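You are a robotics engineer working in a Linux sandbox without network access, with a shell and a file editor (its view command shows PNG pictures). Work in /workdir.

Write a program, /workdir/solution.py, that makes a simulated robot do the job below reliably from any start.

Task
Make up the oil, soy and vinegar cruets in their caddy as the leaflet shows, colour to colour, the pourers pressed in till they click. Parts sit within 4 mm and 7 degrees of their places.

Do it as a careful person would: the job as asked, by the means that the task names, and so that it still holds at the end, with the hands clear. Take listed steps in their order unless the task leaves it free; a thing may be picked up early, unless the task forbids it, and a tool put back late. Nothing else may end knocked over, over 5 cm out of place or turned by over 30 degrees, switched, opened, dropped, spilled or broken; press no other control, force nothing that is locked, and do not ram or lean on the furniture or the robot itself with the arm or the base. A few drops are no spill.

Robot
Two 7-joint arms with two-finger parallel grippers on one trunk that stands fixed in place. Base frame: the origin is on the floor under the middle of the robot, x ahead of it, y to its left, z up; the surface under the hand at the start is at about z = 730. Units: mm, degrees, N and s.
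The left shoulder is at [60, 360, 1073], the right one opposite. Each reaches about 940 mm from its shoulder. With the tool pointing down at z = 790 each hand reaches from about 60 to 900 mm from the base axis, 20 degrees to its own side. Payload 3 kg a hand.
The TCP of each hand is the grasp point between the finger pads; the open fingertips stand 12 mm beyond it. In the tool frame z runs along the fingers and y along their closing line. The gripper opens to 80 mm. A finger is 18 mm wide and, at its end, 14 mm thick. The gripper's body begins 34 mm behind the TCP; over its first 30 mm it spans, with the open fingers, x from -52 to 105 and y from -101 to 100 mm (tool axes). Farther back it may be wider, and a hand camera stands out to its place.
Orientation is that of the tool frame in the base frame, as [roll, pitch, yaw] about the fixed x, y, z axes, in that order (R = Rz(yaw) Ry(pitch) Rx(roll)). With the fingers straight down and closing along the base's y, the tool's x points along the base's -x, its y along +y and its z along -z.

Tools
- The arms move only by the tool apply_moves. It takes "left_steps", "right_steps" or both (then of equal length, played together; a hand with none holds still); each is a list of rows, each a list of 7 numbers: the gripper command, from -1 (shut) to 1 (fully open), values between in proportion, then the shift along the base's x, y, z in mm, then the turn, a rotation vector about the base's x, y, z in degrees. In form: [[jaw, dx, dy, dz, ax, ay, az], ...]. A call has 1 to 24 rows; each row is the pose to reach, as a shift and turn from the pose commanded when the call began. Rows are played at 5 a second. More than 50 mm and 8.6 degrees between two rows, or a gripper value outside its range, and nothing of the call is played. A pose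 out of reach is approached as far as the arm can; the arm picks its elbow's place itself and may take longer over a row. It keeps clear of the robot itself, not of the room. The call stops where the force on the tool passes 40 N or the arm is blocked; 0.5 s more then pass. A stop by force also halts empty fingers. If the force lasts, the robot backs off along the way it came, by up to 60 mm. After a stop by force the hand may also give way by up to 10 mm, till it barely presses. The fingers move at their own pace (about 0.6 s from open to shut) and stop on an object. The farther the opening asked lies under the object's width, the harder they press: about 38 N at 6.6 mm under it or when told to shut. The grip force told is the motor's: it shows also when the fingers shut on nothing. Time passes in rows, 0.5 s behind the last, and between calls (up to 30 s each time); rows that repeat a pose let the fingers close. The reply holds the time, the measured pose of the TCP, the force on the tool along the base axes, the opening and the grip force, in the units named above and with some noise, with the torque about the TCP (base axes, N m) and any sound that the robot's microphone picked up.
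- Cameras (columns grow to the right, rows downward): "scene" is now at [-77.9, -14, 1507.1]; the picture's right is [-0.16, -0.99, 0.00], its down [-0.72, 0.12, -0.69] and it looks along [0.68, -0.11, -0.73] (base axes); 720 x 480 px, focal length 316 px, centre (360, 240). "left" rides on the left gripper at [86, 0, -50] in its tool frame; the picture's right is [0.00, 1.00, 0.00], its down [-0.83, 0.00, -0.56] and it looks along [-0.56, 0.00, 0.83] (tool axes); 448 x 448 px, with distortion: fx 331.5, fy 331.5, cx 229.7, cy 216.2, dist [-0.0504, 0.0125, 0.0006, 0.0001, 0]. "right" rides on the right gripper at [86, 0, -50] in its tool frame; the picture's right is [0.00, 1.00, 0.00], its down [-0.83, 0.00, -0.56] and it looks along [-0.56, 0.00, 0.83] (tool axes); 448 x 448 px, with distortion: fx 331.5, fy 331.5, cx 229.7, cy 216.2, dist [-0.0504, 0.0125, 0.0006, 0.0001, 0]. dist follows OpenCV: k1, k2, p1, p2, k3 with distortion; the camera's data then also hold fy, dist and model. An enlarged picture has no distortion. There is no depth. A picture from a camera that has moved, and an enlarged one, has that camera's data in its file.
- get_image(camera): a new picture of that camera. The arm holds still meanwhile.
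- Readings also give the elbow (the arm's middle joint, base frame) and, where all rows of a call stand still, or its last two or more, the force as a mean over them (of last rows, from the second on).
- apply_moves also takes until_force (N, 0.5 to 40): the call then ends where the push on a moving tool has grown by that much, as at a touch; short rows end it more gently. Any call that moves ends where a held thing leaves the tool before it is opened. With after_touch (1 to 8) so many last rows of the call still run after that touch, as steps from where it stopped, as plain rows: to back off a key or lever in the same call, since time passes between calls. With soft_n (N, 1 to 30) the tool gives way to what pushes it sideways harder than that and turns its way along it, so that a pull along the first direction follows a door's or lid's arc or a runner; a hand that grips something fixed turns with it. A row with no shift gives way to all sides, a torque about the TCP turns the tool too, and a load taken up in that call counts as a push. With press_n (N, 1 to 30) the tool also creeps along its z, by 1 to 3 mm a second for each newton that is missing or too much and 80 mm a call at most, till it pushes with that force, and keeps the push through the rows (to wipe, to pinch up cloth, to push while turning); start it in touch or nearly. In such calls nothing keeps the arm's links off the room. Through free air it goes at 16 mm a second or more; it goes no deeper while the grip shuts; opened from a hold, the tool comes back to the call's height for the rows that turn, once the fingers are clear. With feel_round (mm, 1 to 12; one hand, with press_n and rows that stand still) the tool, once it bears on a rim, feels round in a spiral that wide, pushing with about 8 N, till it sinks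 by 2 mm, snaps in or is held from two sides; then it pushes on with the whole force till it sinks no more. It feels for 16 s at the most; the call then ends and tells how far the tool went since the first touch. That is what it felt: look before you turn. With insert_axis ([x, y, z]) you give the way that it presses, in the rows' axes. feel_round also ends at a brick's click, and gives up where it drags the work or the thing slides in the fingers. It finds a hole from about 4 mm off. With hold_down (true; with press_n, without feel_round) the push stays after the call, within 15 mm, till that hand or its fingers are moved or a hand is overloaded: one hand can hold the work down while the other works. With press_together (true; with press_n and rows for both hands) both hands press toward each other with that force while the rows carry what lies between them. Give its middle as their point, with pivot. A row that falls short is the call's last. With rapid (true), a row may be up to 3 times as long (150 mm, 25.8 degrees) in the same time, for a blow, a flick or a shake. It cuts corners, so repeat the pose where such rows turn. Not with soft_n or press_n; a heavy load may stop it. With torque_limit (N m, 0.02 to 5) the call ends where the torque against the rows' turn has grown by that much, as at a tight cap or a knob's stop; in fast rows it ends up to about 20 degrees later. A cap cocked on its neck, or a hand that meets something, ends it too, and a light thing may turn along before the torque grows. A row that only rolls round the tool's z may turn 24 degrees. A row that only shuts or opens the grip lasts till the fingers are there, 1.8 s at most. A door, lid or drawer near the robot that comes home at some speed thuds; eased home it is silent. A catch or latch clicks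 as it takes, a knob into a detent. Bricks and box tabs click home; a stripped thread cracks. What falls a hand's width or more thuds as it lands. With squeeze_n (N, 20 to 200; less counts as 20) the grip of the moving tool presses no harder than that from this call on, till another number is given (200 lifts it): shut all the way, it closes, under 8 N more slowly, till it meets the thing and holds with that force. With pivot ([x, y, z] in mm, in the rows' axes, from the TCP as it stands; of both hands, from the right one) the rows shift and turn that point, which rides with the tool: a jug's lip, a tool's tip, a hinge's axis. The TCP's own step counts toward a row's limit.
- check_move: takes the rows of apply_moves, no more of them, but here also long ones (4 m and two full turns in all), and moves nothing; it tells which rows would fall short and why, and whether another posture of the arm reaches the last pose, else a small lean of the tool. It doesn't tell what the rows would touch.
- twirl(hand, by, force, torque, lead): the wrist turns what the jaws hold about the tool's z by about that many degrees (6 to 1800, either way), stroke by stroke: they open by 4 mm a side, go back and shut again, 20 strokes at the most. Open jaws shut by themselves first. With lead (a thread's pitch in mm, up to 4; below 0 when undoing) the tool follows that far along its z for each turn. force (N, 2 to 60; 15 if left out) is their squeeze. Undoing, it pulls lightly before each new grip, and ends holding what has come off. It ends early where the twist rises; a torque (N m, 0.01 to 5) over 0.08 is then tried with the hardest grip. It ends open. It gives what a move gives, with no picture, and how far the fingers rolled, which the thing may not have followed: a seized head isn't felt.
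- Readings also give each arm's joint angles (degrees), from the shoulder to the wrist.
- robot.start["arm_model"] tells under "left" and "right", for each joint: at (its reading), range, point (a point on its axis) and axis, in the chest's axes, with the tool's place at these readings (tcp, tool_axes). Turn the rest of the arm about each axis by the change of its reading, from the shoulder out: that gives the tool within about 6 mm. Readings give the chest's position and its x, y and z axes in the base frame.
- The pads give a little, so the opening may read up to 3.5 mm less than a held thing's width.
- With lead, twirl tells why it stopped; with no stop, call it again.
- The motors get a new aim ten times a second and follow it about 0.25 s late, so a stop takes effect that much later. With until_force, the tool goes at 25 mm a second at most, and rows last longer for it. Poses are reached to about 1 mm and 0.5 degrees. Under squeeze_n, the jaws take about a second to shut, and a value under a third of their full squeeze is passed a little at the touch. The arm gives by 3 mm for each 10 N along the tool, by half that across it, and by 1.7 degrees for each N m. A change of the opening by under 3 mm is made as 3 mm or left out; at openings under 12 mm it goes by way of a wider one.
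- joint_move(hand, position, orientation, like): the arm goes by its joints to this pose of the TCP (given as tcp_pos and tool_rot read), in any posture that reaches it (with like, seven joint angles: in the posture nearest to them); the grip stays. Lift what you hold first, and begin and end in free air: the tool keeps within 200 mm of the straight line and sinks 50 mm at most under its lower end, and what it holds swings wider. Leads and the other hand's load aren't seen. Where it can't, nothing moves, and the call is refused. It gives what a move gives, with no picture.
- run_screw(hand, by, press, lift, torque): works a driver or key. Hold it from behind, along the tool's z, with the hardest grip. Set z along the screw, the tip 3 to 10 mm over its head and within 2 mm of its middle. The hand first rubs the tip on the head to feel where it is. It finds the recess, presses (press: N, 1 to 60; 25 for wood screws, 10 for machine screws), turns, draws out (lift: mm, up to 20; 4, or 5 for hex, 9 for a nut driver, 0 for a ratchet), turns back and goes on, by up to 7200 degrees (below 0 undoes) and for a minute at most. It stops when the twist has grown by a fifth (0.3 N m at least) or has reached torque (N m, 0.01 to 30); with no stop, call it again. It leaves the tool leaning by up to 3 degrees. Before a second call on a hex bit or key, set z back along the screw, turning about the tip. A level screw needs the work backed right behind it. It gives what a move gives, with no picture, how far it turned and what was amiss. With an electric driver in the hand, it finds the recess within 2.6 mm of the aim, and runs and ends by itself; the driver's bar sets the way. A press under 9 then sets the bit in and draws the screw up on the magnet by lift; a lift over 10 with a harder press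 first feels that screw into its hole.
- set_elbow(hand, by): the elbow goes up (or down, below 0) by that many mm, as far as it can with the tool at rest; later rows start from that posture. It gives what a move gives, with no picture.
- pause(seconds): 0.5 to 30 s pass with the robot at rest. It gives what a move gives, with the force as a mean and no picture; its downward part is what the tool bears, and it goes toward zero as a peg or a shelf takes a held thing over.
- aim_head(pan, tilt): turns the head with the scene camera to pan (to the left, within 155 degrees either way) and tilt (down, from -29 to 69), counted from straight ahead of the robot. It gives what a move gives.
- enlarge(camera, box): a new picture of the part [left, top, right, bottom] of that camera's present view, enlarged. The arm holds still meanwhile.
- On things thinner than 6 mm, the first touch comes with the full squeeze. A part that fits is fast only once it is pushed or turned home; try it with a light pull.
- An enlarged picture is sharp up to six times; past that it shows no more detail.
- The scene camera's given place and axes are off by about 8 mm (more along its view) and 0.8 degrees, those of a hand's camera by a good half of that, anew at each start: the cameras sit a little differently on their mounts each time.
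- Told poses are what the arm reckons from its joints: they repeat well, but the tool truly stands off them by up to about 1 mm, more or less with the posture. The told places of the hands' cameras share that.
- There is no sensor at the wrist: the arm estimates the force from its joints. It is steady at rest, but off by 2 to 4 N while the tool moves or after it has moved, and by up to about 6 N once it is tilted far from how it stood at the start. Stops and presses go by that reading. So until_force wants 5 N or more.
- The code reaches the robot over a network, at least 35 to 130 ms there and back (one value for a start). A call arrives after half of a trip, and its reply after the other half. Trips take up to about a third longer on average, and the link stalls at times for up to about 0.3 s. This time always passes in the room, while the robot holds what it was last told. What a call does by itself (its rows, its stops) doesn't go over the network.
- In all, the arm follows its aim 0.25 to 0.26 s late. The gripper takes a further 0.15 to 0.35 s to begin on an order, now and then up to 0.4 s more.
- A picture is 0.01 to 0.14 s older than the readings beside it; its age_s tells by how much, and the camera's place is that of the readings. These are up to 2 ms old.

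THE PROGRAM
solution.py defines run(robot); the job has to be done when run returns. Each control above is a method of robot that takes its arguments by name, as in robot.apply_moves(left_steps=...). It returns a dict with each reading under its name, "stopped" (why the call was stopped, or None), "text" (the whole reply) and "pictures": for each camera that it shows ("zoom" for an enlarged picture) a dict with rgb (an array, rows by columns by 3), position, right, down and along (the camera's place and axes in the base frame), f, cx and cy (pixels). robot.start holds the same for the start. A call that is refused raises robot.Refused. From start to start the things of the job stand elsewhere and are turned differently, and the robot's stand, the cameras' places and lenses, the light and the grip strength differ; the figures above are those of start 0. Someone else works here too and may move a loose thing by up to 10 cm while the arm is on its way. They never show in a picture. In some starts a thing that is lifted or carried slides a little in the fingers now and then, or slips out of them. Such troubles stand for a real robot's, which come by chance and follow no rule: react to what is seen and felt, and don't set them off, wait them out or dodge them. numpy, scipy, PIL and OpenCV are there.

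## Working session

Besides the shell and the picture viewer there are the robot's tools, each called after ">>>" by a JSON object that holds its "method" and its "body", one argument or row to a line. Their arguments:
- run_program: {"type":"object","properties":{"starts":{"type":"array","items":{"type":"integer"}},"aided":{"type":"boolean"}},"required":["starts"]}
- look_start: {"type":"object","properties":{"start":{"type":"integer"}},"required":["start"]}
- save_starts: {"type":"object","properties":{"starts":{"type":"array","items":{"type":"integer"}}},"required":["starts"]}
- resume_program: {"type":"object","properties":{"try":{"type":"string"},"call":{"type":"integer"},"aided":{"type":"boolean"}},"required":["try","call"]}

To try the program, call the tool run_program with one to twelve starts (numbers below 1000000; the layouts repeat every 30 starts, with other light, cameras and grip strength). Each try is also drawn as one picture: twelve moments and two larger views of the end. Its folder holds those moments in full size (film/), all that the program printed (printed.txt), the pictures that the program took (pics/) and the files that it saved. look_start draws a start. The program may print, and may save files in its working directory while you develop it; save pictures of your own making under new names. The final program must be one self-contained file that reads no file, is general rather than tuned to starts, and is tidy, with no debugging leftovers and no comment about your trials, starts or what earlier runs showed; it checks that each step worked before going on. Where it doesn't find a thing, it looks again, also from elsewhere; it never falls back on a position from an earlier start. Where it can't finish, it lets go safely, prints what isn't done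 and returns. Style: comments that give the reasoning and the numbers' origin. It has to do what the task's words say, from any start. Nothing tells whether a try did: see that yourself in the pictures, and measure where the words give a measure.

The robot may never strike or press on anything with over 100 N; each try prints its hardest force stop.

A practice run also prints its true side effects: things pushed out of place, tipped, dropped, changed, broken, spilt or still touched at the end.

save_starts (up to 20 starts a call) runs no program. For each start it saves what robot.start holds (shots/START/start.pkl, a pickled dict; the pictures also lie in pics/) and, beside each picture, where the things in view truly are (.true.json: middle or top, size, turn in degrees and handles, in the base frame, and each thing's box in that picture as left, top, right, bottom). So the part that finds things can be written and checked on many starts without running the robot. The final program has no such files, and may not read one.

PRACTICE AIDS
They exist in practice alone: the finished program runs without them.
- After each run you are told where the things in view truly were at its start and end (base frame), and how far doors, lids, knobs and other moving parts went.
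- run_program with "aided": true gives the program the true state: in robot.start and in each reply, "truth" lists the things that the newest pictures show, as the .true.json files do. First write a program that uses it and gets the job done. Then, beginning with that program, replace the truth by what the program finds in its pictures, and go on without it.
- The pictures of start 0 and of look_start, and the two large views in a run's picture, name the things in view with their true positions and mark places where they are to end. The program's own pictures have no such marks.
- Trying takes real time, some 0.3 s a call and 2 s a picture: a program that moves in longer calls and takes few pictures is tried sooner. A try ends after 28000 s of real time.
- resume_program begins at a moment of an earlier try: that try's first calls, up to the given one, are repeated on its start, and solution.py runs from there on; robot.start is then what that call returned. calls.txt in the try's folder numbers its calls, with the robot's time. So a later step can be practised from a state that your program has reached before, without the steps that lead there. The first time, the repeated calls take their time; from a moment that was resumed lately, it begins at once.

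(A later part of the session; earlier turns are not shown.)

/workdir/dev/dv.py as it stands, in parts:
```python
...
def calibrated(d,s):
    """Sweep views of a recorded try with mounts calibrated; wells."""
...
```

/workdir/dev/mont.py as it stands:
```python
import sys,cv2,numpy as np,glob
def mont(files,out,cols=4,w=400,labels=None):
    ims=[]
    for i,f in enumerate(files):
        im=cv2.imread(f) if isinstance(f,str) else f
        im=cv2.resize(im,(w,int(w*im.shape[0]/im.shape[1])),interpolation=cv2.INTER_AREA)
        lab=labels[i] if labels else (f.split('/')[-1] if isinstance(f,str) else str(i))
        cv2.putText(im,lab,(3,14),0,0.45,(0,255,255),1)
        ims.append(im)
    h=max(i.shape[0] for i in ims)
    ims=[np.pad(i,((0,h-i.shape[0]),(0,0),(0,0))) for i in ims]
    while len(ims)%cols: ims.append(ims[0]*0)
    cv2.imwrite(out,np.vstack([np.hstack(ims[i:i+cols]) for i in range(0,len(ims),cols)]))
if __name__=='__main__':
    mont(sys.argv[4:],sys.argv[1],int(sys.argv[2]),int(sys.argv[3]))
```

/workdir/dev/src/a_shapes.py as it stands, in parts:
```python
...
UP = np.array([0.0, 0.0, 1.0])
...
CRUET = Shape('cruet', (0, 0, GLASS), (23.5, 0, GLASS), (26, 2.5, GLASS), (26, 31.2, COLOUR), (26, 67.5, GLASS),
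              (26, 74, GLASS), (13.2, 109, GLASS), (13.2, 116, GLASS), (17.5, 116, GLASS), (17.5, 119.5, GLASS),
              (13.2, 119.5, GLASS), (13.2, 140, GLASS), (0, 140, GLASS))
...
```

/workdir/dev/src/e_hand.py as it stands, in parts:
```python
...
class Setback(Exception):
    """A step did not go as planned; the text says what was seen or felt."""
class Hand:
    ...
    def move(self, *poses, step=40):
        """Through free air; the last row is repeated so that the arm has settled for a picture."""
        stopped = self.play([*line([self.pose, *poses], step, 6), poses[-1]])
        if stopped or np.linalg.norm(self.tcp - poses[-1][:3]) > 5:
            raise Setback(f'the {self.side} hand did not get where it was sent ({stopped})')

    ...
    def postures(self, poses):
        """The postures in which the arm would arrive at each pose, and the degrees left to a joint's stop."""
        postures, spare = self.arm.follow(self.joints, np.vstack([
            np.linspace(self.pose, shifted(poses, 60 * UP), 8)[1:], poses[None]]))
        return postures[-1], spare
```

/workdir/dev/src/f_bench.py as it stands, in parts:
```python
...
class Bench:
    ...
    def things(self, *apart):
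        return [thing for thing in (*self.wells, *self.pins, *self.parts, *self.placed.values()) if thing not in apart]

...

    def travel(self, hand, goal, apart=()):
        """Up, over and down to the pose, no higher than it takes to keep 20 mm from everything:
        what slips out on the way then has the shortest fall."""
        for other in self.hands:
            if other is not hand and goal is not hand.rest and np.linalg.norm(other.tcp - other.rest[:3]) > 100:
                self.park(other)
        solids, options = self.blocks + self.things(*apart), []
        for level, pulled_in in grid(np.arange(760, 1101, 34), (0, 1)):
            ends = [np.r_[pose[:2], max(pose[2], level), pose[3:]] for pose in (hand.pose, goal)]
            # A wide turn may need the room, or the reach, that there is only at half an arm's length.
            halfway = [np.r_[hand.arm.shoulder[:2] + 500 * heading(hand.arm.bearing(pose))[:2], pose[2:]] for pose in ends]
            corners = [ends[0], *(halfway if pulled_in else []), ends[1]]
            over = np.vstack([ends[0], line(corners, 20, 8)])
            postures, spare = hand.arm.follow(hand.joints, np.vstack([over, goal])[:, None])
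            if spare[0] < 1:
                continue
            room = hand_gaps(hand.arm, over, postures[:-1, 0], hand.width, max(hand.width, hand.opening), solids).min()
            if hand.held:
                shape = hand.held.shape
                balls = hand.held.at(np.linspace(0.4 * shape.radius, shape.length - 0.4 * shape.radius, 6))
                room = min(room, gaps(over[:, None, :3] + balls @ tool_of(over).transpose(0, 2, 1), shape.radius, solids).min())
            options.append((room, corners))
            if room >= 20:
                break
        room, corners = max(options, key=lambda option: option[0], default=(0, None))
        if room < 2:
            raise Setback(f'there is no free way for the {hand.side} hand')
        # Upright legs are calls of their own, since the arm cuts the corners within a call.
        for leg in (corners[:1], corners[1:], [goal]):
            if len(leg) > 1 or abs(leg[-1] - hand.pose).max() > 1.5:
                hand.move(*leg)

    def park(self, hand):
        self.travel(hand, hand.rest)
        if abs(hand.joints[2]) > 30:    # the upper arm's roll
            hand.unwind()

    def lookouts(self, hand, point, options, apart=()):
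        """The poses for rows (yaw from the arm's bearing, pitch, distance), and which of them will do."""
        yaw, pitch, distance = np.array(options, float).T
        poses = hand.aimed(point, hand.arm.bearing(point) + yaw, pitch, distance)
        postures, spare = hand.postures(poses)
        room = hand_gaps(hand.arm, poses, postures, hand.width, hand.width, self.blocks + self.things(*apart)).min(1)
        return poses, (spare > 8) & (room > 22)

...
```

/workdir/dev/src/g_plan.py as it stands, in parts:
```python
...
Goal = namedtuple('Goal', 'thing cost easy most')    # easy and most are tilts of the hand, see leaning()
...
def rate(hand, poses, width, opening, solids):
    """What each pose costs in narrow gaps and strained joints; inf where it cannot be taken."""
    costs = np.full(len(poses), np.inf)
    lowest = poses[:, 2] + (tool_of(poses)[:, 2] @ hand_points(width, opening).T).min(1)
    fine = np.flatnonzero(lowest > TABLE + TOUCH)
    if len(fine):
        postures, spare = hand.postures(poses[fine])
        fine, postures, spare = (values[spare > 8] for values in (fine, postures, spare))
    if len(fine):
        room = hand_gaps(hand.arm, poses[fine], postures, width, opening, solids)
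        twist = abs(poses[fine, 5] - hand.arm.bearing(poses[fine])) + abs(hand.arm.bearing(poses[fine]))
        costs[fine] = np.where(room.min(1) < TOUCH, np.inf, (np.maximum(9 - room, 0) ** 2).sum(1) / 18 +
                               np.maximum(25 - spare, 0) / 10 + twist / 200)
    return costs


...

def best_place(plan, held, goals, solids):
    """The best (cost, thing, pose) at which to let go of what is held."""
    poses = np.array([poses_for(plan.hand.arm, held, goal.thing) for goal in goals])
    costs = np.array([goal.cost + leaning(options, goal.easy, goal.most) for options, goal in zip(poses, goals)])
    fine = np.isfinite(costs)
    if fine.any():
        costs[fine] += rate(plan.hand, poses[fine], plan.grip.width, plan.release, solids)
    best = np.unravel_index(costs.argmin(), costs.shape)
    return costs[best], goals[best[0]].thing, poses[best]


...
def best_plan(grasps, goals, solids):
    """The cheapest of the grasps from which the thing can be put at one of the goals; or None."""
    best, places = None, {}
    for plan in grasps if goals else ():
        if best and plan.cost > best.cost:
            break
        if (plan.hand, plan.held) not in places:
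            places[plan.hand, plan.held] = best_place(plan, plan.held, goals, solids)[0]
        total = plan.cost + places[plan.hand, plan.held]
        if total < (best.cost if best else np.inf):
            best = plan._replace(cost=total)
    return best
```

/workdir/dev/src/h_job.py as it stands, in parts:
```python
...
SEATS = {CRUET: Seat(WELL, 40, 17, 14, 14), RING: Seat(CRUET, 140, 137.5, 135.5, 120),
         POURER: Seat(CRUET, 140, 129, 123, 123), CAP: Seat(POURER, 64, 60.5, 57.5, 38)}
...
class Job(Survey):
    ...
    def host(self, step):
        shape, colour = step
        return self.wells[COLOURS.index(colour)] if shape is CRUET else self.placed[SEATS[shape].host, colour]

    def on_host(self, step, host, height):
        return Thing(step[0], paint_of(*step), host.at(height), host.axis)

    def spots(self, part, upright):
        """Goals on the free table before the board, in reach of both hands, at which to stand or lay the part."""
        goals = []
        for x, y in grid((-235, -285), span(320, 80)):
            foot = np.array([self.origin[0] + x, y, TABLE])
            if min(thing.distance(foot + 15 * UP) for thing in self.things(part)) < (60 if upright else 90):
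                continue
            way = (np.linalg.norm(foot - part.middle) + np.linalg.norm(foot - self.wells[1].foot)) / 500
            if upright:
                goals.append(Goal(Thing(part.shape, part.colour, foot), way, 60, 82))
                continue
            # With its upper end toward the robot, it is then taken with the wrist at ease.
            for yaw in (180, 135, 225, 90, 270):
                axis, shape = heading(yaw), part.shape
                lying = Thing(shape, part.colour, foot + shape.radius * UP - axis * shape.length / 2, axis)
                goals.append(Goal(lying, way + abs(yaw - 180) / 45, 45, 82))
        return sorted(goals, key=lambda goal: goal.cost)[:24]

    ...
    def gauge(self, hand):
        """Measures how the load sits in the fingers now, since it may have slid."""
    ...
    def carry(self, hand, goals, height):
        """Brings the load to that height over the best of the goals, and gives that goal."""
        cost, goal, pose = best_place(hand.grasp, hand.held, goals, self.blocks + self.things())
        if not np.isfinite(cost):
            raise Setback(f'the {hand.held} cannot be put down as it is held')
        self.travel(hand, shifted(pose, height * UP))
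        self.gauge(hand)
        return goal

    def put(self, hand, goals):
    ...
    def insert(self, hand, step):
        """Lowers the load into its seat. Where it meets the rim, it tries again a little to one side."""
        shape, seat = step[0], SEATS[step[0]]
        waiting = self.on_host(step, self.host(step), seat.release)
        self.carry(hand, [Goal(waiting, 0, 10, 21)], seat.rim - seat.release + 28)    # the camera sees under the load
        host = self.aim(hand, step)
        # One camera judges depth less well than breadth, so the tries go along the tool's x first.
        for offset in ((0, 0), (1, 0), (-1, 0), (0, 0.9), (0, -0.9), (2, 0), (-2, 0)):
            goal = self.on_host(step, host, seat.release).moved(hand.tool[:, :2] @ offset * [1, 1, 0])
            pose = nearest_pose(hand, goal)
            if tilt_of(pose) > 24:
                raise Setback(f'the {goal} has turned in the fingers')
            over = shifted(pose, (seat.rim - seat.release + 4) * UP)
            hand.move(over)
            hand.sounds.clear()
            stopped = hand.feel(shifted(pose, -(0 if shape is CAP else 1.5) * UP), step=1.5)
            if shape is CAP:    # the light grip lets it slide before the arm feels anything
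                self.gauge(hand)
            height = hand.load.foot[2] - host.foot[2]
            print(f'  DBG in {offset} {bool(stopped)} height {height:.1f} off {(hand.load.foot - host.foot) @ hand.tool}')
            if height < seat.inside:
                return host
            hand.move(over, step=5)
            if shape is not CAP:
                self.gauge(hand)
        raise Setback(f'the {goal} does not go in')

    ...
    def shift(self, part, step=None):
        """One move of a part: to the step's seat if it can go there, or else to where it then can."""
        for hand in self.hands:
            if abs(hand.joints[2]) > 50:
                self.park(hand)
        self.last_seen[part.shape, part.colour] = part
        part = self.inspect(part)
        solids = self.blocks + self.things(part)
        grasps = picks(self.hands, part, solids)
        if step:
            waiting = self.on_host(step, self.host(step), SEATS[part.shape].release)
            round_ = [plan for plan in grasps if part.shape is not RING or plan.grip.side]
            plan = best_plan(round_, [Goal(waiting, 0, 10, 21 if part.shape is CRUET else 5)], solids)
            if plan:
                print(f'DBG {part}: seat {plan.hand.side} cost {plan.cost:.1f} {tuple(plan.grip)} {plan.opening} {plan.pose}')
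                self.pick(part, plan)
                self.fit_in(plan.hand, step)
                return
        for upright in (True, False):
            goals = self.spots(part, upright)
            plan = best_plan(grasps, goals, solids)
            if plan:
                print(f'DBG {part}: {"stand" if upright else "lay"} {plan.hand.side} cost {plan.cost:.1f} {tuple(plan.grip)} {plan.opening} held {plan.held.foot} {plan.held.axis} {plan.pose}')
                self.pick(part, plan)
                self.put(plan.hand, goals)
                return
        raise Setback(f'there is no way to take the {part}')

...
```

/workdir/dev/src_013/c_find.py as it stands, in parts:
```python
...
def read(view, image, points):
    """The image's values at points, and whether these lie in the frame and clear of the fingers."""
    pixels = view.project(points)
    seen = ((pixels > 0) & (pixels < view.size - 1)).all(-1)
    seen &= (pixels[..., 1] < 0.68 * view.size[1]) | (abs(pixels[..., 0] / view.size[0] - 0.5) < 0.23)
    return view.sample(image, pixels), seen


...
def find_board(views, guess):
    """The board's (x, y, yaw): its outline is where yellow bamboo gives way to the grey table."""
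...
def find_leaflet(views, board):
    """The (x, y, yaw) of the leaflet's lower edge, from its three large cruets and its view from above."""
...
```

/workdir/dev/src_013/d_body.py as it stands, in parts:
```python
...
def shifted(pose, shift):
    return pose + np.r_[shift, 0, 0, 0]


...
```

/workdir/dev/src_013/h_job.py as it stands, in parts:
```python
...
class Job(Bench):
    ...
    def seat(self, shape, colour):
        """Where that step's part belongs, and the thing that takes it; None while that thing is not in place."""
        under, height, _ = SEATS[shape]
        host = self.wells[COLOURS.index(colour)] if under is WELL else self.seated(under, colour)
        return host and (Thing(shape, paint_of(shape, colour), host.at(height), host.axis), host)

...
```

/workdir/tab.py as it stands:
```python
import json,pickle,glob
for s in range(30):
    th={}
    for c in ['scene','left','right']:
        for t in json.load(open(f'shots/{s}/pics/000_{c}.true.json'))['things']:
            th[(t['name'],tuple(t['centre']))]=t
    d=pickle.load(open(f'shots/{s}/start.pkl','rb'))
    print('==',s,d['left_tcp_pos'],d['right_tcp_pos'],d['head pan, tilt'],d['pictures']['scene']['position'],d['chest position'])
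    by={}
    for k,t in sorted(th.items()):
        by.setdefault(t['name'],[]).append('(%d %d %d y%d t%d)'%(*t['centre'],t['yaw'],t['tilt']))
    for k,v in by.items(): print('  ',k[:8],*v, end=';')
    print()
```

```bash
cd /workdir && ls; python3 tab.py | head -80
```

```text
build.sh
dev
pics
runs
shots
solution.py
start0
tab.py
== 0 [499.1, 192.2, 1041.2] [607.1, -229.7, 1071.6] [-9.2, 46.6] [ -77.9  -14.  1507.1] [-0.0, 0.1, 1073.0]
   bottle c (653 -120 762 y-90 t0);   drip rin (505 -373 748 y159 t0) (574 -563 736 y-165 t0) (632 -342 748 y-77 t0);   dust cap (737 -433 757 y-75 t0) (800 -431 757 y66 t0) (866 -41 745 y12 t0);   long bam (673 -120 745 y-90 t0);   oil crue (680 246 812 y144 t0);   pourer (671 -505 758 y6 t90) (759 -385 758 y152 t90) (770 -253 758 y-165 t90);   soy crue (708 112 812 y-147 t0);   vinegar  (511 -111 812 y104 t0);
== 1 [616.6, 290.7, 1057.9] [536.0, -159.7, 989.9] [-3.2, 43.2] [ -73.8   -5.  1512.5] [0.1, 0.1, 1072.9]
   bottle c (653 -70 762 y-90 t0);   drip rin (581 -328 748 y-46 t0) (585 -514 736 y143 t0) (622 -426 748 y-68 t0);   dust cap (652 -330 757 y-104 t0) (801 -60 757 y80 t0) (803 -461 757 y76 t0);   long bam (673 -70 745 y-90 t0);   oil crue (736 212 812 y-177 t0);   pourer (724 -331 759 y18 t90) (731 -266 758 y119 t90) (734 -434 759 y-31 t90);   soy crue (678 328 812 y117 t0);   vinegar  (614 213 812 y126 t0);
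== 2 [578.7, 292.9, 1020.1] [576.9, -190.2, 1093.8] [-5.7, 46.3] [ -76.9   -8.8 1507.7] [-0.0, 0.1, 1072.8]
   bottle c (653 -120 762 y-90 t0);   drip rin (494 -373 744 y-135 t26) (557 -132 748 y-148 t0) (579 -462 748 y145 t0);   dust cap (734 -174 757 y-153 t0) (772 -498 757 y-176 t0) (821 -448 757 y-32 t0);   long bam (673 -120 745 y-90 t0);   oil crue (752 194 812 y92 t0);   pourer (674 -441 758 y93 t90) (712 -512 758 y34 t90) (883 -210 751 y-164 t65);   soy crue (664 229 812 y97 t0);   vinegar  (565 115 812 y-178 t0);
== 3 [484.5, 201.9, 1025.4] [617.8, -300.5, 1073.0] [-8.6, 45.6] [ -76.7  -13.1 1508.8] [0.2, -0.2, 1072.9]
   bottle c (653 -120 762 y-90 t0);   cruet le (943 -420 863 y-90 t0);   drip rin (506 -133 748 y109 t0) (518 -453 748 y156 t0) (556 -527 745 y-82 t29);   dust cap (735 -356 757 y21 t0) (763 -418 757 y170 t0) (854 -21 745 y148 t0);   long bam (673 -120 745 y-90 t0);   oil crue (645 165 812 y147 t0);   pourer (676 -525 746 y-167 t89) (701 -422 758 y179 t90) (804 -175 758 y-117 t90);   soy crue (744 163 812 y-147 t0);   vinegar  (540 -64 812 y170 t0);
== 4 [517.4, 455.4, 1004.5] [443.2, -530.2, 1074.2] [11.4, 44.0] [ -74.2   18.1 1509.3] [0.1, 0.1, 1072.9]
   drip rin (545 90 745 y-131 t28) (564 -227 748 y64 t0) (639 -281 748 y-50 t0);   dust cap (804 -288 757 y-79 t0) (854 160 757 y-26 t0) (866 -329 745 y36 t0);   green tr (473 -685 745 y-90 t0);   oil crue (804 406 812 y85 t0);   pourer (714 -177 758 y78 t90) (785 -216 758 y112 t90) (859 76 758 y6 t90);   soy crue (717 371 812 y-70 t0);   vinegar  (573 325 812 y32 t0);
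== 5 [558.4, 406.5, 1074.5] [542.9, -95.1, 1056.4] [2.6, 46.7] [ -77.     3.9 1507. ] [0.1, 0.1, 1073.0]
   bottle c (653 30 762 y-90 t0);   drip rin (511 -373 744 y13 t26) (536 -148 748 y-23 t0) (580 -363 748 y-31 t0);   dust cap (720 -241 757 y83 t0) (774 -27 757 y-35 t0) (819 -244 757 y-90 t0);   long bam (673 30 745 y-90 t0);   oil crue (728 426 812 y-90 t0);   pourer (649 -329 759 y136 t90) (669 -222 758 y-28 t90) (875 -8 746 y-68 t95);   soy crue (782 282 812 y-106 t0);   vinegar  (555 189 812 y123 t0);
== 6 [468.0, 318.3, 1085.3] [634.2, -226.1, 992.2] [-5.7, 44.9] [ -75.2   -9.  1509.5] [0.0, -0.2, 1073.0]
   bottle c (703 -70 762 y-90 t0);   cruet le (993 -370 863 y-90 t0);   drip rin (575 -348 748 y-66 t0) (584 -238 748 y71 t0) (603 -418 748 y36 t0);   dust cap (722 -360 757 y-66 t0) (770 -424 757 y104 t0) (800 -260 757 y-113 t0);   long bam (723 -70 745 y-90 t0);   oil crue (852 276 812 y21 t0);   pourer (717 -576 747 y90 t90) (808 -88 758 y146 t90) (821 -533 747 y139 t90);   soy crue (778 418 756 y2 t90);   vinegar  (603 75 812 y134 t0);
== 7 [531.8, 310.3, 1043.7] [581.7, -170.8, 1063.5] [-11.2, 45.8] [ -77.6  -17.1 1508.4] [0.0, -0.2, 1073.2]
   bottle c (653 -120 762 y-90 t0);   drip rin (497 -384 746 y-137 t31) (539 -80 748 y18 t0) (559 -474 748 y57 t0);   dust cap (725 -200 757 y-90 t0) (756 -394 757 y-124 t0) (823 -389 757 y93 t0);   long bam (673 -120 745 y-90 t0);   oil crue (823 200 812 y-145 t0);   pourer (670 -538 746 y-12 t90) (728 -503 758 y89 t90) (749 -81 758 y-88 t90);   soy crue (730 157 812 y146 t0);   vinegar  (591 107 812 y-100 t0);
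== 8 [502.7, 373.0, 1046.9] [482.6, -47.2, 1030.6] [-0.2, 43.5] [-7.3900e+01 -4.0000e-01  1.5119e+03] [-0.1, -0.1, 1073.1]
   bottle c (703 30 762 y-90 t0);   drip rin (556 -254 748 y-36 t0) (571 134 748 y-127 t0) (578 -343 748 y-117 t0);   dust cap (702 -388 738 y-180 t90) (774 -212 757 y114 t0) (800 77 757 y132 t0);   long bam (723 30 745 y-90 t0);   oil crue (791 420 812 y-170 t0);   pourer (695 -293 759 y125 t90) (708 -148 759 y-67 t90) (834 -108 759 y-119 t90);   soy crue (753 269 812 y78 t0);   vinegar  (647 358 812 y71 t0);
== 9 [554.3, 102.2, 1044.4] [514.1, -363.8, 1012.0] [-17.5, 49.8] [ -83.9  -25.3 1502.5] [0.1, 0.1, 1072.9]
   bottle c (653 -220 762 y-90 t0);   drip rin (531 -567 748 y24 t0) (538 -658 736 y90 t0) (563 -110 748 y-134 t0);   dust cap (716 -575 757 y22 t0) (726 -519 757 y142 t0) (761 -441 757 y-44 t0);   long bam (673 -220 745 y-90 t0);   oil crue (729 146 812 y-177 t0);   pourer (658 -498 758 y65 t90) (714 -700 751 y133 t65) (906 -274 747 y172 t90);   soy crue (645 -21 812 y114 t0);   vinegar  (404 -75 756 y-87 t90);
== 10 [583.6, 370.8, 1058.4] [520.2, -103.7, 989.9] [-0.6, 45.2] [-7.5500e+01 -1.0000e+00  1.5093e+03] [-0.0, 0.1, 1072.9]
   bottle c (653 -70 762 y-90 t0);   drip rin (510 -327 748 y99 t0) (556 -108 748 y150 t0) (580 -441 748 y29 t0);   dust cap (740 -331 757 y-98 t0) (746 -385 757 y173 t0) (796 -197 757 y-10 t0);   long bam (673 -70 745 y-90 t0);   oil crue (695 293 812 y-164 t0);   pourer (662 -317 758 y-146 t90) (757 -446 758 y-3 t90) (873 -56 746 y-101 t90);   soy crue (755 194 812 y153 t0);   vinegar  (513 54 812 y103 t0);
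== 11 [629.4, 178.9, 1014.3] [570.2, -250.4, 1018.4] [-9.9, 48.4] [ -79.8  -14.7 1504.5] [0.0, 0.1, 1073.1]
   bottle c (653 -120 762 y-90 t0);   drip rin (522 -308 748 y-167 t0) (531 -374 748 y110 t0) (553 -466 748 y-171 t0);   dust cap (650 -329 757 y-17 t0) (732 -223 757 y-127 t0) (792 -511 757 y-90 t0);   long bam (673 -120 745 y-90 t0);   oil crue (938 194 755 y-91 t91);   pourer (728 -395 758 y-124 t90) (733 -499 758 y26 t90) (744 -326 758 y-114 t90);   soy crue (724 274 812 y62 t0);   vinegar  (416 -276 756 y90 t90);
== 12 [499.4, 425.3, 1085.3] [419.3, -576.9, 1062.2] [-1.8, 45.8] [ -76.1   -2.7 1508.4] [-0.0, 0.0, 1072.8]
   drip rin (508 -238 748 y-165 t0) (544 24 748 y60 t0) (575 -278 748 y-54 t0);   dust cap (764 -323 757 y93 t0) (769 -287 757 y-76 t0) (862 108 738 y93 t90);   green tr (423 -735 745 y-90 t0);   oil crue (682 357 812 y-143 t0);   pourer (655 -316 758 y142 t90) (758 -205 758 y82 t90) (793 105 758 y74 t90);   soy crue (784 279 812 y-19 t0);   vinegar  (517 -56 812 y81 t0);
== 13 [587.8, 166.1, 1068.8] [499.8, -261.3, 1060.9] [-14.9, 45.4] [ -75.9  -23.5 1506.2] [0.0, 0.0, 1073.0]
   bottle c (653 -220 762 y-90 t0);   drip rin (509 -557 748 y53 t0) (555 -404 748 y118 t0) (582 -528 748 y25 t0);   dust cap (674 -585 757 y-12 t0) (760 -234 757 y27 t0) (798 -605 757 y156 t0);   long bam (673 -220 745 y-90 t0);   oil crue (809 61 812 y-121 t0);   pourer (646 -414 758 y-179 t90) (775 -133 758 y-54 t90) (787 -457 758 y-171 t90);   soy crue (668 27 812 y27 t0);   vinegar  (570 34 812 y-114 t0);
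== 14 [611.8, 318.8, 1070.8] [480.0, -71.1, 997.5] [-5.9, 47.7] [ -78.4   -9.  1505.5] [-0.2, -0.1, 1072.9]
   bottle c (653 -20 762 y-90 t0);   drip rin (518 -356 748 y114 t0) (523 -43 748 y-55 t0) (548 -272 748 y115 t0);   dust cap (704 -441 738 y0 t89) (810 -437 745 y179 t0) (812 -93 757 y-17 t0);   long bam (673 -20 745 y-90 t0);   oil crue (743 273 812 y96 t0);   pourer (705 -329 759 y-92 t90) (770 -122 759 y-26 t90) (790 -354 758 y-88 t90);   soy crue (840 368 812 y-139 t0);   vinegar  (505 131 812 y-26 t0);
== 15 [583.9, 339.2, 984.8] [557.6, -232.9, 1015.9] [-8.6, 45.6] [ -76.8  -13.2 1508.8] [0.3, 0.0, 1073.1]
   bottle c (653 -70 762 y-90 t0);   cruet le (943 -370 863 y-90 t0);   drip rin (429 -498 736 y-148 t0) (518 -229 748 y87 t0) (526 -359 748 y83 t0);   dust cap (738 -317 757 y11 t0) (819 -428 757 y-38 t0) (820 73 757 y-165 t0);   long bam (673 -70 745 y-90 t0);   oil crue (800 312 812 y5 t0);   pourer (657 -433 758 y85 t90) (748 -124 758 y87 t90) (767 -367 758 y-12 t90);   soy crue (690 245 812 y138 t0);   vinegar  (534 -41 812 y53 t0);
== 16 [562.2, 332.1, 1069.8] [687.8, -126.5, 1077.1] [-8.1, 47.1] [ -78.2  -12.3 1506.4] [0.1, 0.1, 1073.0]
   bottle c (653 -20 762 y-90 t0);   cruet le (947 -311 863 y-90 t0);   drip rin (498 -58 746 y76 t33) (509 -427 743 y56 t23) (572 -385 748 y2 t0);   dust cap (695 -413 757 y-35 t0) (751 -254 757 y-137 t0) (788 -82 757 y8 t0);   long bam (673 -20 745 y-90 t0);   oil crue (769 256 812 y155 t0);   pourer (646 -333 758 y80 t90) (737 -360 758 y-16 t90) (794 -149 758 y-87 t90);   soy crue (683 305 812 y176 t0);   vinegar  (578 289 812 y100 t0);
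== 17 [554.9, 359.5, 1018.5] [584.7, -216.1, 1042.1] [-10.4, 45.3] [ -77.   -16.  1509.3] [0.1, -0.1, 1072.9]
   bottle c (653 -120 762 y-90 t0);   drip rin (561 -435 748 y-127 t0) (584 -540 742 y89 t18) (612 -356 748 y121 t0);   dust cap (735 -372 757 y154 t0) (748 -142 757 y-40 t0) (792 -509 757 y39 t0);   long bam (673 -120 745 y-90 t0);   oil crue (711 279 812 y159 t0);   pourer (675 -519 759 y-142 t90) (681 -351 759 y102 t90) (790 -82 759 y27 t90);   soy crue (836 143 812 y146 t0);   vinegar  (604 136 812 y-126 t0);
== 18 [513.3, 440.6, 999.3] [598.7, -8.8, 1083.3] [7.8, 45.6] [ -76.7   12.  1508.7] [-0.0, 0.0, 1073.0]
   bottle c (653 80 762 y-90 t0);   drip rin (505 -218 748 y-169 t0) (505 -17 748 y117 t0) (588 -205 748 y22 t0);   dust cap (691 -311 757 y-10 t0) (745 34 757 y69 t0) (764 -205 757 y-67 t0);   long bam (673 80 745 y-90 t0);   oil crue (708 572 756 y-1 t90);   pourer (710 -218 758 y25 t90) (746 -284 758 y-40 t90) (829 74 758 y28 t90);   soy crue (790 379 812 y55 t0);   vinegar  (557 128 812 y-139 t0);
== 19 [545.7, 412.1, 1038.2] [429.8, -559.4, 1074.8] [0.2, 44.5] [-7.4800e+01  3.0000e-01  1.5105e+03] [0.1, -0.1, 1072.9]
   drip rin (522 -303 748 y-87 t0) (551 -415 736 y21 t0) (560 -125 748 y-18 t0);   dust cap (697 -369 757 y-53 t0) (756 -98 757 y92 t0) (803 -287 757 y-40 t0);   green tr (423 -735 745 y-90 t0);   oil crue (839 382 812 y-134 t0);   pourer (725 -254 758 y-167 t90) (730 -195 758 y107 t90) (778 -369 758 y35 t90);   soy crue (691 409 812 y-75 t0);   vinegar  (610 285 812 y-73 t0);
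== 20 [475.3, 462.6, 1036.3] [483.7, -38.6, 1006.2] [-0.6, 45.7] [-7.5900e+01 -1.0000e+00  1.5086e+03] [-0.0, 0.1, 1073.0]
   bottle c (653 30 762 y-90 t0);   drip rin (496 -283 745 y31 t28) (527 124 748 y23 t0) (589 -259 748 y91 t0);   dust cap (703 -297 757 y169 t0) (741 134 757 y-154 t0) (816 -358 757 y-20 t0);   long bam (673 30 745 y-90 t0);   oil crue (728 528 756 y178 t90);   pourer (738 -357 758 y-125 t90) (745 65 758 y65 t90) (757 -213 758 y54 t90);   soy crue (788 298 812 y-67 t0);   vinegar  (636 328 812 y-15 t0);
== 21 [534.5, 290.8, 1048.2] [524.2, -139.7, 1017.9] [-4.2, 45.5] [ -76.    -6.5 1508.8] [0.1, 0.2, 1072.9]
   bottle c (653 -20 762 y-90 t0);   drip rin (522 -322 748 y155 t0) (558 -189 748 y-30 t0) (582 -438 742 y78 t19);   dust cap (677 -397 757 y9 t0) (738 34 757 y-39 t0) (747 -345 757 y139 t0);   long bam (673 -20 745 y-90 t0);   oil crue (825 281 812 y-143 t0);   pourer (651 -213 758 y65 t90) (721 -407 758 y80 t90) (793 -139 758 y1 t90);   soy crue (711 238 812 y158 t0);   vinegar  (547 -18 812 y-139 t0);
== 22 [479.6, 292.4, 1049.6] [619.7, -171.5, 1085.6] [-9.2, 44.7] [ -76.2  -14.2 1510.1] [-0.1, -0.0, 1073.0]
   bottle c (653 -120 762 y-90 t0);   drip rin (514 -518 746 y-60 t31) (520 -98 748 y-31 t0) (588 -390 748 y-90 t0);   dust cap (643 -369 757 y78 t0) (751 -52 757 y96 t0) (764 -545 738 y4 t89);   long bam (673 -120 745 y-90 t0);   oil crue (687 188 812 y73 t0);   pourer (705 -508 758 y166 t90) (735 -161 758 y121 t90) (737 -382 758 y175 t90);   soy crue (823 128 812 y-98 t0);   vinegar  (556 152 812 y91 t0);
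== 23 [557.6, 289.1, 1094.0] [572.9, -247.4, 993.1] [-10.9, 46.0] [ -77.8  -16.6 1508.1] [-0.1, -0.2, 1073.0]
   bottle c (653 -120 762 y-90 t0);   cruet le (943 -420 863 y-90 t0);   drip rin (485 -273 742 y114 t19) (525 -382 748 y-2 t0) (526 -490 748 y-122 t0);   dust cap (644 -494 757 y85 t0) (714 -528 745 y156 t0) (824 -109 757 y-158 t0);   long bam (673 -120 745 y-90 t0);   oil crue (737 199 812 y162 t0);   pourer (798 -359 759 y32 t90) (818 -470 758 y-61 t90) (866 -24 746 y60 t90);   soy crue (786 117 812 y100 t0);   vinegar  (516 55 812 y36 t0);
== 24 [434.6, 368.3, 1005.5] [435.7, -547.5, 1054.7] [1.4, 48.9] [ -79.1    2.1 1503.7] [-0.1, 0.0, 1073.1]
   bottle c (653 80 762 y-90 t0);   drip rin (514 -78 748 y51 t0) (554 -338 742 y-90 t18) (590 -180 748 y7 t0);   dust cap (645 -87 757 y136 t0) (758 -234 757 y-64 t0);   green tr (423 -685 745 y-90 t0);   oil crue (750 409 812 y42 t0);   pourer (669 -280 758 y148 t90) (735 34 758 y148 t90) (738 -331 747 y-39 t90);   soy crue (771 318 812 y49 t0);   vinegar  (405 191 756 y-90 t90);
== 25 [583.5, 339.2, 1084.9] [573.7, -231.4, 1024.2] [-10.8, 45.1] [ -77.   -16.5 1509.5] [-0.0, -0.2, 1072.9]
   bottle c (653 -120 762 y-90 t0);   drip rin (499 -433 746 y-114 t34) (532 -325 748 y93 t0) (572 -539 742 y-122 t18);   dust cap (675 -446 757 y1 t0) (714 -405 757 y30 t0) (768 -339 757 y0 t0);   long bam (673 -120 745 y-90 t0);   oil crue (761 214 812 y-115 t0);   pourer (707 -549 747 y-94 t90) (736 -469 758 y99 t90) (757 -193 758 y136 t90);   soy crue (825 129 812 y48 t0);   vinegar  (638 122 812 y17 t0);
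== 26 [382.1, 354.7, 1043.7] [482.3, -49.5, 985.6] [4.6, 45.2] [ -75.8    7.  1509.3] [-0.0, 0.0, 1073.1]
   bottle c (703 80 762 y-90 t0);   drip rin (555 -258 748 y165 t0) (556 31 748 y128 t0) (638 -294 748 y-33 t0);   dust cap (826 -228 757 y-156 t0) (868 -156 757 y49 t0) (874 105 757 y-173 t0);   long bam (723 80 745 y-90 t0);   oil crue (848 438 812 y-157 t0);   pourer (694 -110 758 y-89 t90) (731 -301 758 y164 t90) (804 133 758 y76 t90);   soy crue (726 327 812 y-15 t0);   vinegar  (558 217 812 y-126 t0);
== 27 [497.5, 376.9, 1089.8] [479.7, -71.6, 1032.9] [-4.8, 44.2] [ -74.9   -7.5 1510.9] [0.0, 0.2, 1073.0]
   bottle c (653 -20 762 y-90 t0);   drip rin (522 -430 744 y97 t25) (556 -370 748 y-13 t0) (638 -207 748 y73 t0);   dust cap (672 -418 757 y-61 t0) (816 -358 757 y-118 t0) (825 -29 757 y34 t0);   long bam (673 -20 745 y-90 t0);   oil crue (745 229 812 y-152 t0);   pourer (718 -278 758 y75 t90) (755 -158 758 y-53 t90) (780 -280 758 y-179 t90);   soy crue (648 327 812 y-5 t0);   vinegar  (561 185 812 y-77 t0);
== 28 [603.9, 129.2, 1043.4] [528.5, -237.3, 1018.0] [-8.3, 45.4] [ -76.6  -12.8 1509.1] [-0.0, 0.1, 1072.9]
   bottle c (653 -220 762 y-90 t0);   drip rin (528 -601 748 y41 t0) (541 -501 748 y153 t0) (621 -419 748 y-91 t0);   dust cap (697 -637 738 y180 t89) (770 -243 757 y-41 t0) (816 -608 757 y-23 t0);   long bam (673 -220 745 y-90 t0);   oil crue (684 286 755 y178 t91);   pourer (730 -548 759 y49 t90) (788 -555 759 y-104 t90) (838 -238 759 y-53 t90);   soy crue (668 86 812 y160 t0);   vinegar  (547 -184 812 y-47 t0);
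== 29 [502.3, 365.3, 1044.0] [520.6, -97.8, 1073.8] [-2.3, 44.8] [ -75.2   -3.6 1509.9] [-0.2, 0.0, 1073.0]
   bottle c (653 -20 762 y-90 t0);   drip rin (508 -404 748 y11 t0) (514 -150 748 y78 t0) (519 -327 748 y-111 t0);   dust cap (654 -273 757 y-178 t0) (756 -349 757 y68 t0) (763 10 757 y149 t0);   long bam (673 -20 745 y-90 t0);   oil crue (750 219 812 y144 t0);   pourer (738 -438 747 y-155 t90) (751 -227 759 y-142 t90) (803 -264 758 y68 t90);   soy crue (938 313 756 y-88 t90);   vinegar  (527 183 812 y45 t0);
```

```bash
cd /workdir && export OMP_NUM_THREADS=1 OPENBLAS_NUM_THREADS=1 && python3 - <<'EOF'
import re
def sub(path, old, new):
    s=open(path).read(); assert s.count(old)==1,(path,old,s.count(old)); open(path,'w').write(s.replace(old,new))
f='dev/src/f_bench.py'
sub(f,'''    def travel(self, hand, goal, apart=()):
        """Up, over and down to the pose, no higher than it takes to keep 20 mm from everything:
        what slips out on the way then has the shortest fall."""
        for other in self.hands:
            if other is not hand and goal is not hand.rest and np.linalg.norm(other.tcp - other.rest[:3]) > 100:
                self.park(other)
        solids, options = self.blocks + self.things(*apart), []
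''','''    def route(self, hand, goal):
        """The corners of a way over to the pose, no higher than it takes to keep 20 mm from everything:
        what slips out on the way then has the shortest fall. None if there is no way."""
        solids, options = self.blocks + self.things(), []
''')
sub(f,'''        room, corners = max(options, key=lambda option: option[0], default=(0, None))
        if room < 2:
            raise Setback(f'there is no free way for the {hand.side} hand')
''','''        room, corners = max(options, key=lambda option: option[0], default=(0, None))
        return corners if room > 2 else None

    def travel(self, hand, *goals):
        """Up, over and down to the first of the poses to which there is a way. Gives its index."""
        for other in self.hands:
            if other is not hand and goals[0] is not hand.rest and np.linalg.norm(other.tcp - other.rest[:3]) > 100:
                self.park(other)
        for index, goal in enumerate(goals):
            corners = self.route(hand, goal)
            if corners:
                break
        else:
            raise Setback(f'there is no free way for the {hand.side} hand')
''')
sub(f,'''                hand.move(*leg)
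''','''                hand.move(*leg)
        return index
''')
sub(f,"def lookouts(self, hand, point, options, apart=()):","def lookouts(self, hand, point, options):")
sub(f,"self.blocks + self.things(*apart)).min(1)","self.blocks + self.things()).min(1)")
f='dev/src/g_plan.py'
sub(f,'''                               np.maximum(25 - spare, 0) / 10 + twist / 200)
''','''                               np.maximum(25 - spare, 0) / 10 + twist / 200 + straight / 15)
''')
sub(f,'''        costs[fine] = np.where(room.min(1)''','''        straight = np.maximum(25 - abs(postures[:, 5]), 0)    # a straight wrist spins at the least turn
        costs[fine] = np.where(room.min(1)''')
sub(f,'''def best_place(plan, held, goals, solids):
    """The best (cost, thing, pose) at which to let go of what is held."""''','''def places(plan, held, goals, solids):
    """The best (cost, thing, pose) at which to let go of what is held, the cheapest first."""''')
sub(f,'''    best = np.unravel_index(costs.argmin(), costs.shape)
    return costs[best], goals[best[0]].thing, poses[best]
''','''    ranking = zip(*np.unravel_index(np.argsort(costs, axis=None)[:24], costs.shape))
    return [(costs[best], goals[best[0]].thing, poses[best]) for best in ranking if np.isfinite(costs[best])]
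''')
sub(f,'''    best, places = None, {}''','''    best, onward = None, {}''')
sub(f,'''        if (plan.hand, plan.held) not in places:
            places[plan.hand, plan.held] = best_place(plan, plan.held, goals, solids)[0]
        total = plan.cost + places[plan.hand, plan.held]
''','''        if (plan.hand, plan.held) not in onward:
            options = places(plan, plan.held, goals, solids)
            onward[plan.hand, plan.held] = options[0][0] if options else np.inf
        total = plan.cost + onward[plan.hand, plan.held]
''')
f='dev/src/h_job.py'
sub(f,'''        cost, goal, pose = best_place(hand.grasp, hand.held, goals, self.blocks + self.things())
        if not np.isfinite(cost):
            raise Setback(f'the {hand.held} cannot be put down as it is held')
        self.travel(hand, shifted(pose, height * UP))
        self.gauge(hand)
        return goal
''','''        options = places(hand.grasp, hand.held, goals, self.blocks + self.things())
        if not options:
            raise Setback(f'the {hand.held} cannot be put down as it is held')
        chosen = self.travel(hand, *(shifted(pose, height * UP) for _, _, pose in options))
        self.gauge(hand)
        return options[chosen][1]
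''')
sub(f,'''        waiting = self.on_host(step, self.host(step), seat.release)
        self.carry(hand, [Goal(waiting, 0, 10, 21)], seat.rim - seat.release + 28)    # the camera sees under the load
''','''        self.carry(hand, [self.seat_goal(step, 21)], seat.rim - seat.release + 26)    # the camera sees under the load
''')
sub(f,'''            waiting = self.on_host(step, self.host(step), SEATS[part.shape].release)
''','')
sub(f,'''[Goal(waiting, 0, 10, 21 if part.shape is CRUET else 5)]''','''[self.seat_goal(step, 21 if part.shape is CRUET else 5)]''')
sub(f,'''    def spots(self, part, upright):''','''    def seat_goal(self, step, most):
        """Just short of where the fingers let go: the one inside a ring is meant to come down on the cruet."""
        return Goal(self.on_host(step, self.host(step), SEATS[step[0]].release + 2), 0, 10, most)

    def spots(self, part, upright):''')
EOF
(timeout 560 python3 dev/sim.py 0 1 2 3 -v > /tmp/s0.txt 2>&1 &  timeout 560 python3 dev/sim.py 4 5 6 7 8 9 > /tmp/s1.txt 2>&1; wait); head -50 /tmp/s0.txt; grep -v DBG /tmp/s0.txt;  cat /tmp/s1.txt
```

```text
start 0: parts 12 placed 10 moves 23 {'move': 413, 'unwind': 5} spare 4 cpu 125 leaflet False
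    DBG early red cruet [680. 246. 812.] 0.07500000000000004
    DBG early green cruet [708. 112. 812.] 0.1344796210404946
    DBG early red pourer [ 770.   -253.    758.35] 0.5207769859125247
    DBG early green pourer [ 759.   -385.    758.35] 1.4075894006210747
    DBG early blue pourer [ 671.   -505.    758.35] 0.46952703821622765
    DBG early black cap [866.  -41.  745.5] []
    DBG black cap: stand right cost 5.1 (22, 17, 0, 15.5, 0) 33 held [11.    0.   21.05] [-0.5   0.   -0.87] [865.03 -41.26 753.73   7.76 -28.98  15.  ]
    DBG early black cap [ 800.  -431.   757.5] 0.300049857256473
    DBG early black cap [ 737.  -433.   757.5] 0.0616602312338963
    DBG red cruet: seat left cost 0.3 (132, 26.4, 0, 0, 0) 42.4 [680. 246. 876.   0.  -0. -15.]
    DBG green cruet: seat left cost 0.4 (132, 26.4, 0, 0, 0) 42.4 [708. 112. 876.   0.  -0. -15.]
    DBG blue cruet: seat right cost 0.2 (132, 26.4, 0, 0, 0) 42.4 [ 511. -111.  876.    0.    0.   30.]
    DBG red ring: seat right cost 4.0 (14.5, 9.6, 0, 0, 15.65) 17.0 [ 632.   -357.65  758.5     0.      0.      0.  ]
    DBG green ring: seat right cost 4.3 (14.5, 9.6, 0, 0, 15.65) 17.0 [ 569.95 -578.12  746.5     0.     -0.    -15.  ]
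    DBG blue ring: seat right cost 4.4 (14.5, 9.6, 0, 0, 15.65) 17.0 [ 520.65 -373.    758.5     0.      0.     90.  ]
    DBG red pourer: lay right cost 2.6 (43, 8.8, 0, 0, 0) 24.8 held [43.   0.   5.3] [-1.  0. -0.] [ 780.63 -250.15  763.65    0.      0.     15.  ]
    DBG red pourer: stand right cost 5.2 (43, 8.8, 0, 0, 0) 24.8 held [-39.28   0.    19.81] [ 0.94  0.   -0.34] [426.32   0.   751.53  -0.   -20.     0.  ]
    DBG red pourer: seat right cost 0.7 (43, 8.8, 0, 0, 0) 24.8 [438.   0. 775.   0.   0.  45.]
    DBG green pourer: stand right cost 10.7 (46, 8.8, 0.2, 0, 0) 24.8 held [-44.16   0.    16.49] [ 0.98  0.   -0.17] [ 771.67 -391.74  766.92    4.69    8.83  152.  ]
    DBG green pourer: seat left cost 1.0 (43, 8.8, 0, 0, 0) 24.8 [ 388. -320.  775.    0.   -0.  -60.]
    DBG blue pourer: stand right cost 5.2 (52, 8.8, 0.6, 0, 0) 24.8 held [-50.64   0.    14.28] [ 0.98  0.   -0.17] [ 650.76 -507.13  763.62    1.05   -9.95    6.  ]
    DBG blue pourer: stand left cost 2.0 (43, 8.8, 0, 0, 0) 24.8 held [ 0.  0. 45.] [ 0.  0. -1.] [ 388. -320.  775.    0.   -0.  -60.]
    DBG blue pourer: stand left cost 2.0 (43, 8.8, 0, 0, 0) 24.8 held [ 0.  0. 45.] [ 0.  0. -1.] [ 388. -320.  775.    0.   -0.  -60.]
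    DBG blue pourer: stand left cost 2.0 (43, 8.8, 0, 0, 0) 24.8 held [ 0.  0. 45.] [ 0.  0. -1.] [ 388. -320.  775.    0.   -0.  -60.]
    DBG blue pourer: stand left cost 2.0 (43, 8.8, 0, 0, 0) 24.8 held [ 0.  0. 45.] [ 0.  0. -1.] [ 388. -320.  775.    0.   -0.  -60.]
    DBG blue pourer: stand left cost 2.0 (43, 8.8, 0, 0, 0) 24.8 held [ 0.  0. 45.] [ 0.  0. -1.] [ 388. -320.  775.    0.   -0.  -75.]
    DBG blue pourer: stand left cost 2.0 (43, 8.8, 0, 0, 0) 24.8 held [ 0.  0. 45.] [ 0.  0. -1.] [ 388. -320.  775.    0.   -0.  -60.]
    DBG blue pourer: stand left cost 1.9 (43, 8.8, 0, 0, 0) 24.8 held [ 0.  0. 45.] [ 0.  0. -1.] [ 388. -320.  775.    0.   -0.  -60.]
    DBG blue pourer: stand left cost 1.9 (43, 8.8, 0, 0, 0) 24.8 held [ 0.  0. 45.] [ 0.  0. -1.] [ 388. -320.  775.    0.   -0.  -60.]
    DBG black cap: seat left cost 0.6 (22, 17, 0, 15.5, 0) 33 [ 438. -240.  754.    0.   -0.  -60.]
    DBG black cap: seat right cost 0.2 (22, 17, 0, 15.5, 0) 33 [ 737. -433.  766.    0.    0.    0.]
start 1: parts 12 placed 12 moves 16 {'move': 294, 'unwind': 3} spare 9 cpu 87 leaflet False
    DBG early red cruet [736. 212. 812.] 0.07500000000000007
    DBG early green cruet [678. 328. 812.] 0.02975378469222367
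    DBG early red pourer [ 731.   -266.    758.35] 0.8215426463948174
    DBG early green pourer [ 724.   -331.    759.35] 2.2412499999999955
    DBG early blue pourer [ 734.   -434.    759.35] 0.4763888888888848
    DBG early black cap [801.  -60.  757.5] []
    DBG black cap: stand right cost 2.5 (22, 17, 0, 15.5, 0) 33 held [ 3.82  0.   23.67] [-0.17  0.   -0.98] [800.7  -60.17 765.97   5.    -8.66  30.  ]
    DBG early black cap [ 803.  -461.   757.5] 0.07499999999999997
    DBG red cruet: seat left cost 0.2 (132, 26.4, 0, 0, 0) 42.4 [736. 212. 876.   0.  -0. -15.]
    DBG green cruet: seat left cost 0.2 (132, 26.4, 0, 0, 0) 42.4 [678. 328. 876.   0.  -0.  -0.]
    DBG blue cruet: seat left cost 0.7 (132, 26.4, 0, 0, 0) 42.4 [614. 213. 876.   0.  -0. -15.]
    DBG red ring: seat right cost 4.2 (14.5, 9.6, 0, 0, 15.65) 17.0 [ 622.   -441.65  758.5     0.      0.      0.  ]
    DBG green ring: seat right cost 4.4 (14.5, 9.6, 0, 0, 15.65) 17.0 [ 581.   -343.65  758.5     0.      0.      0.  ]
    DBG blue ring: seat right cost 4.4 (14.5, 9.6, 0, 0, 15.65) 17.0 [ 580.95 -529.12  746.5     0.     -0.    -15.  ]
    DBG red pourer: stand right cost 4.3 (43, 8.8, 0, 0, 0) 24.8 held [-39.28   0.    19.81] [ 0.94  0.   -0.34] [ 736.66 -276.22  763.53   17.49    9.7   119.  ]
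    DBG red pourer: seat left cost 0.7 (43, 8.8, 0, 0, 0) 24.8 [ 438. -160.  775.    0.   -0.  -60.]
    DBG green pourer: stand right cost 7.2 (32, 32.7, 2, 0, 0) 48.7 held [-26.71   0.    19.94] [ 0.88  0.   -0.47] [ 723.11 -331.29  764.42    8.65  -26.63   18.  ]
start 0: parts 12 placed 10 moves 23 {'move': 413, 'unwind': 5} spare 4 cpu 125 leaflet False
start 1: parts 12 placed 12 moves 16 {'move': 294, 'unwind': 3} spare 9 cpu 87 leaflet False
start 2: parts 12 placed 10 moves 14 {'move': 295, 'unwind': 3} spare 9 cpu 73 leaflet False
    Setback: there is no way to take the red pourer
    Setback: there is no way to take the red pourer
    Setback: there is no way to take the red pourer
    Setback: there is no way to take the red pourer
    Setback: there is no way to take the red pourer
    Setback: there is no way to take the red pourer
    Setback: there is no way to take the red pourer
    Setback: there is no way to take the red pourer
    Setback: there is no way to take the red pourer
    Setback: there is no way to take the red pourer
start 3: parts 12 placed 12 moves 18 {'move': 335, 'unwind': 4} spare 9 cpu 81 leaflet True
Traceback (most recent call last):
  File "/workdir/dev/sim.py", line 77, in <module>
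    if a[0]!='-': dry(int(a),'-v' in sys.argv,-1 if '-s' in sys.argv else 1); sys.stdout.flush()
                  ~~~^^^^^^^^^^^^^^^^^^^^^^^^^^^^^^^^^^^^^^^^^^^^^^^^^^^^^^^
  File "/workdir/dev/sim.py", line 58, in dry
    R=Fake(n); J=R.job=Job(R); wells,board,leaf,parts,hasL=layout(n,sign)
                                                           ~~~~~~^^^^^^^^
  File "/workdir/dev/sim.py", line 35, in layout
    c=get('caddy')[0]['centre']; b=get('board')[0]['centre']; L=get('leaflet')
      ~~~~~~~~~~~~^^^
IndexError: list index out of range
```

```bash
cd /workdir && export OMP_NUM_THREADS=1 OPENBLAS_NUM_THREADS=1 && cat dev/t_find.py && python3 - <<'EOF'
s=open('dev/sim.py').read()
s=s.replace("""    c=get('caddy')[0]['centre']; b=get('board')[0]['centre']; L=get('leaflet')""","""    c=get('caddy')[0]['centre'] if get('caddy') else np.array(get('green tr')[0]['centre'])+[230,765,0]; b=[c[0]+20,c[1],745]; L=get('leaflet')""")
open('dev/sim.py','w').write(s)
EOF
python3 - <<'EOF'
exec(open('/workdir/dev/dv.py').read())
for s in range(12):
    S,W=calibrated(f'/workdir/runs/007_start{s}',s)
    b=find_board(S,np.r_[W[1].foot[:2],0]); l=find_leaflet(S,b)
    print(s,b,l-b)
EOF
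```

```text
exec(open('/workdir/dev/dv.py').read())
NAMES={'oil cruet':CRUET,'soy cruet':CRUET,'vinegar cruet':CRUET,'drip ring':RING,'pourer':POURER,'dust cap':CAP}
for s in map(int,sys.argv[1:]):
    t0=time.time()
    V,W=calibrated(f'runs/007_start{s}' if s<12 else f'runs/011_start{s}',s); tr=truth(s)
    mid=W[1].at(40); b=find_board(V,[mid[0],mid[1],0]); l=find_leaflet(V,b); print(s,'board',b-[*mid[:2],0],'leaflet',l-b,[np.array(t['centre'][:2])-b[:2]-[96.5,0] for t in tr if t['name'][:4]=='crue'])
    def allowed(p): return abs(p[0]-b[0])<330 and abs(p[1]-b[1])<600 and not(p[0]>l[0]+5 and abs(p[1]-l[1])<215)
    known=list(W)
    for shape,cols in ((RING,COLOURS),(POURER,COLOURS),(CRUET,COLOURS),(CAP,['black'])):
        for c in cols:
            r=search(shape,c,V,known,allowed); n=3 if shape is CAP else 1
            for sc,t in r[:n]:
                sh=fit([t],V,(4,2),others=known)[0]
                if shape is CRUET and t.tilt>45:
                    f=flipped(t); s2=fit([f],V,(4,2),others=known)[0]; print('[flip %.2f %.2f]'%(sh,s2),end='')
                    if s2>sh: t,sh=f,s2
                known.append(t)
                e=min(np.linalg.norm(t.middle-x['centre']) for x in tr if NAMES.get(x['name']) is shape)
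                print(' %s%s %.2f/%.2f e%.0f t%.0f'%(shape.name[:2],c[0],sc,sh,e,t.tilt),'!!' if e>4 else '',end='')
            print('(%s)'%','.join('%.2f'%a for a,_ in r[n:n+1]),end=';')
    print(' %.1fs'%(time.time()-t0))
0 [ 673.42 -120.95    0.  ] [ 172. -300.    1.]
1 [672.97 -70.48   0.  ] [ 178. -280.    0.]
2 [ 673.5  -120.46    0.  ] [ 180. -336.    1.]
3 [ 673.51 -120.46    0.  ] [ 174. -300.    0.]
4 [723.03  79.96   0.  ] [ 180. -280.   -1.]
5 [673.51  30.49   0.  ] [ 172. -300.    0.]
6 [722.99 -70.02   0.  ] [ 174. -300.    0.]
7 [ 673.01 -120.48    0.  ] [ 176. -280.    0.]
8 [722.99  29.46  -0.1 ] [ 174.   -300.37    0.  ]
9 [ 672.98 -220.58    0.  ] [ 174. -300.    1.]
10 [672.96 -70.97  -0.2 ] [ 174.   -300.73    1.  ]
11 [ 673.01 -120.51    0.  ] [ 184. -312.    1.]
```

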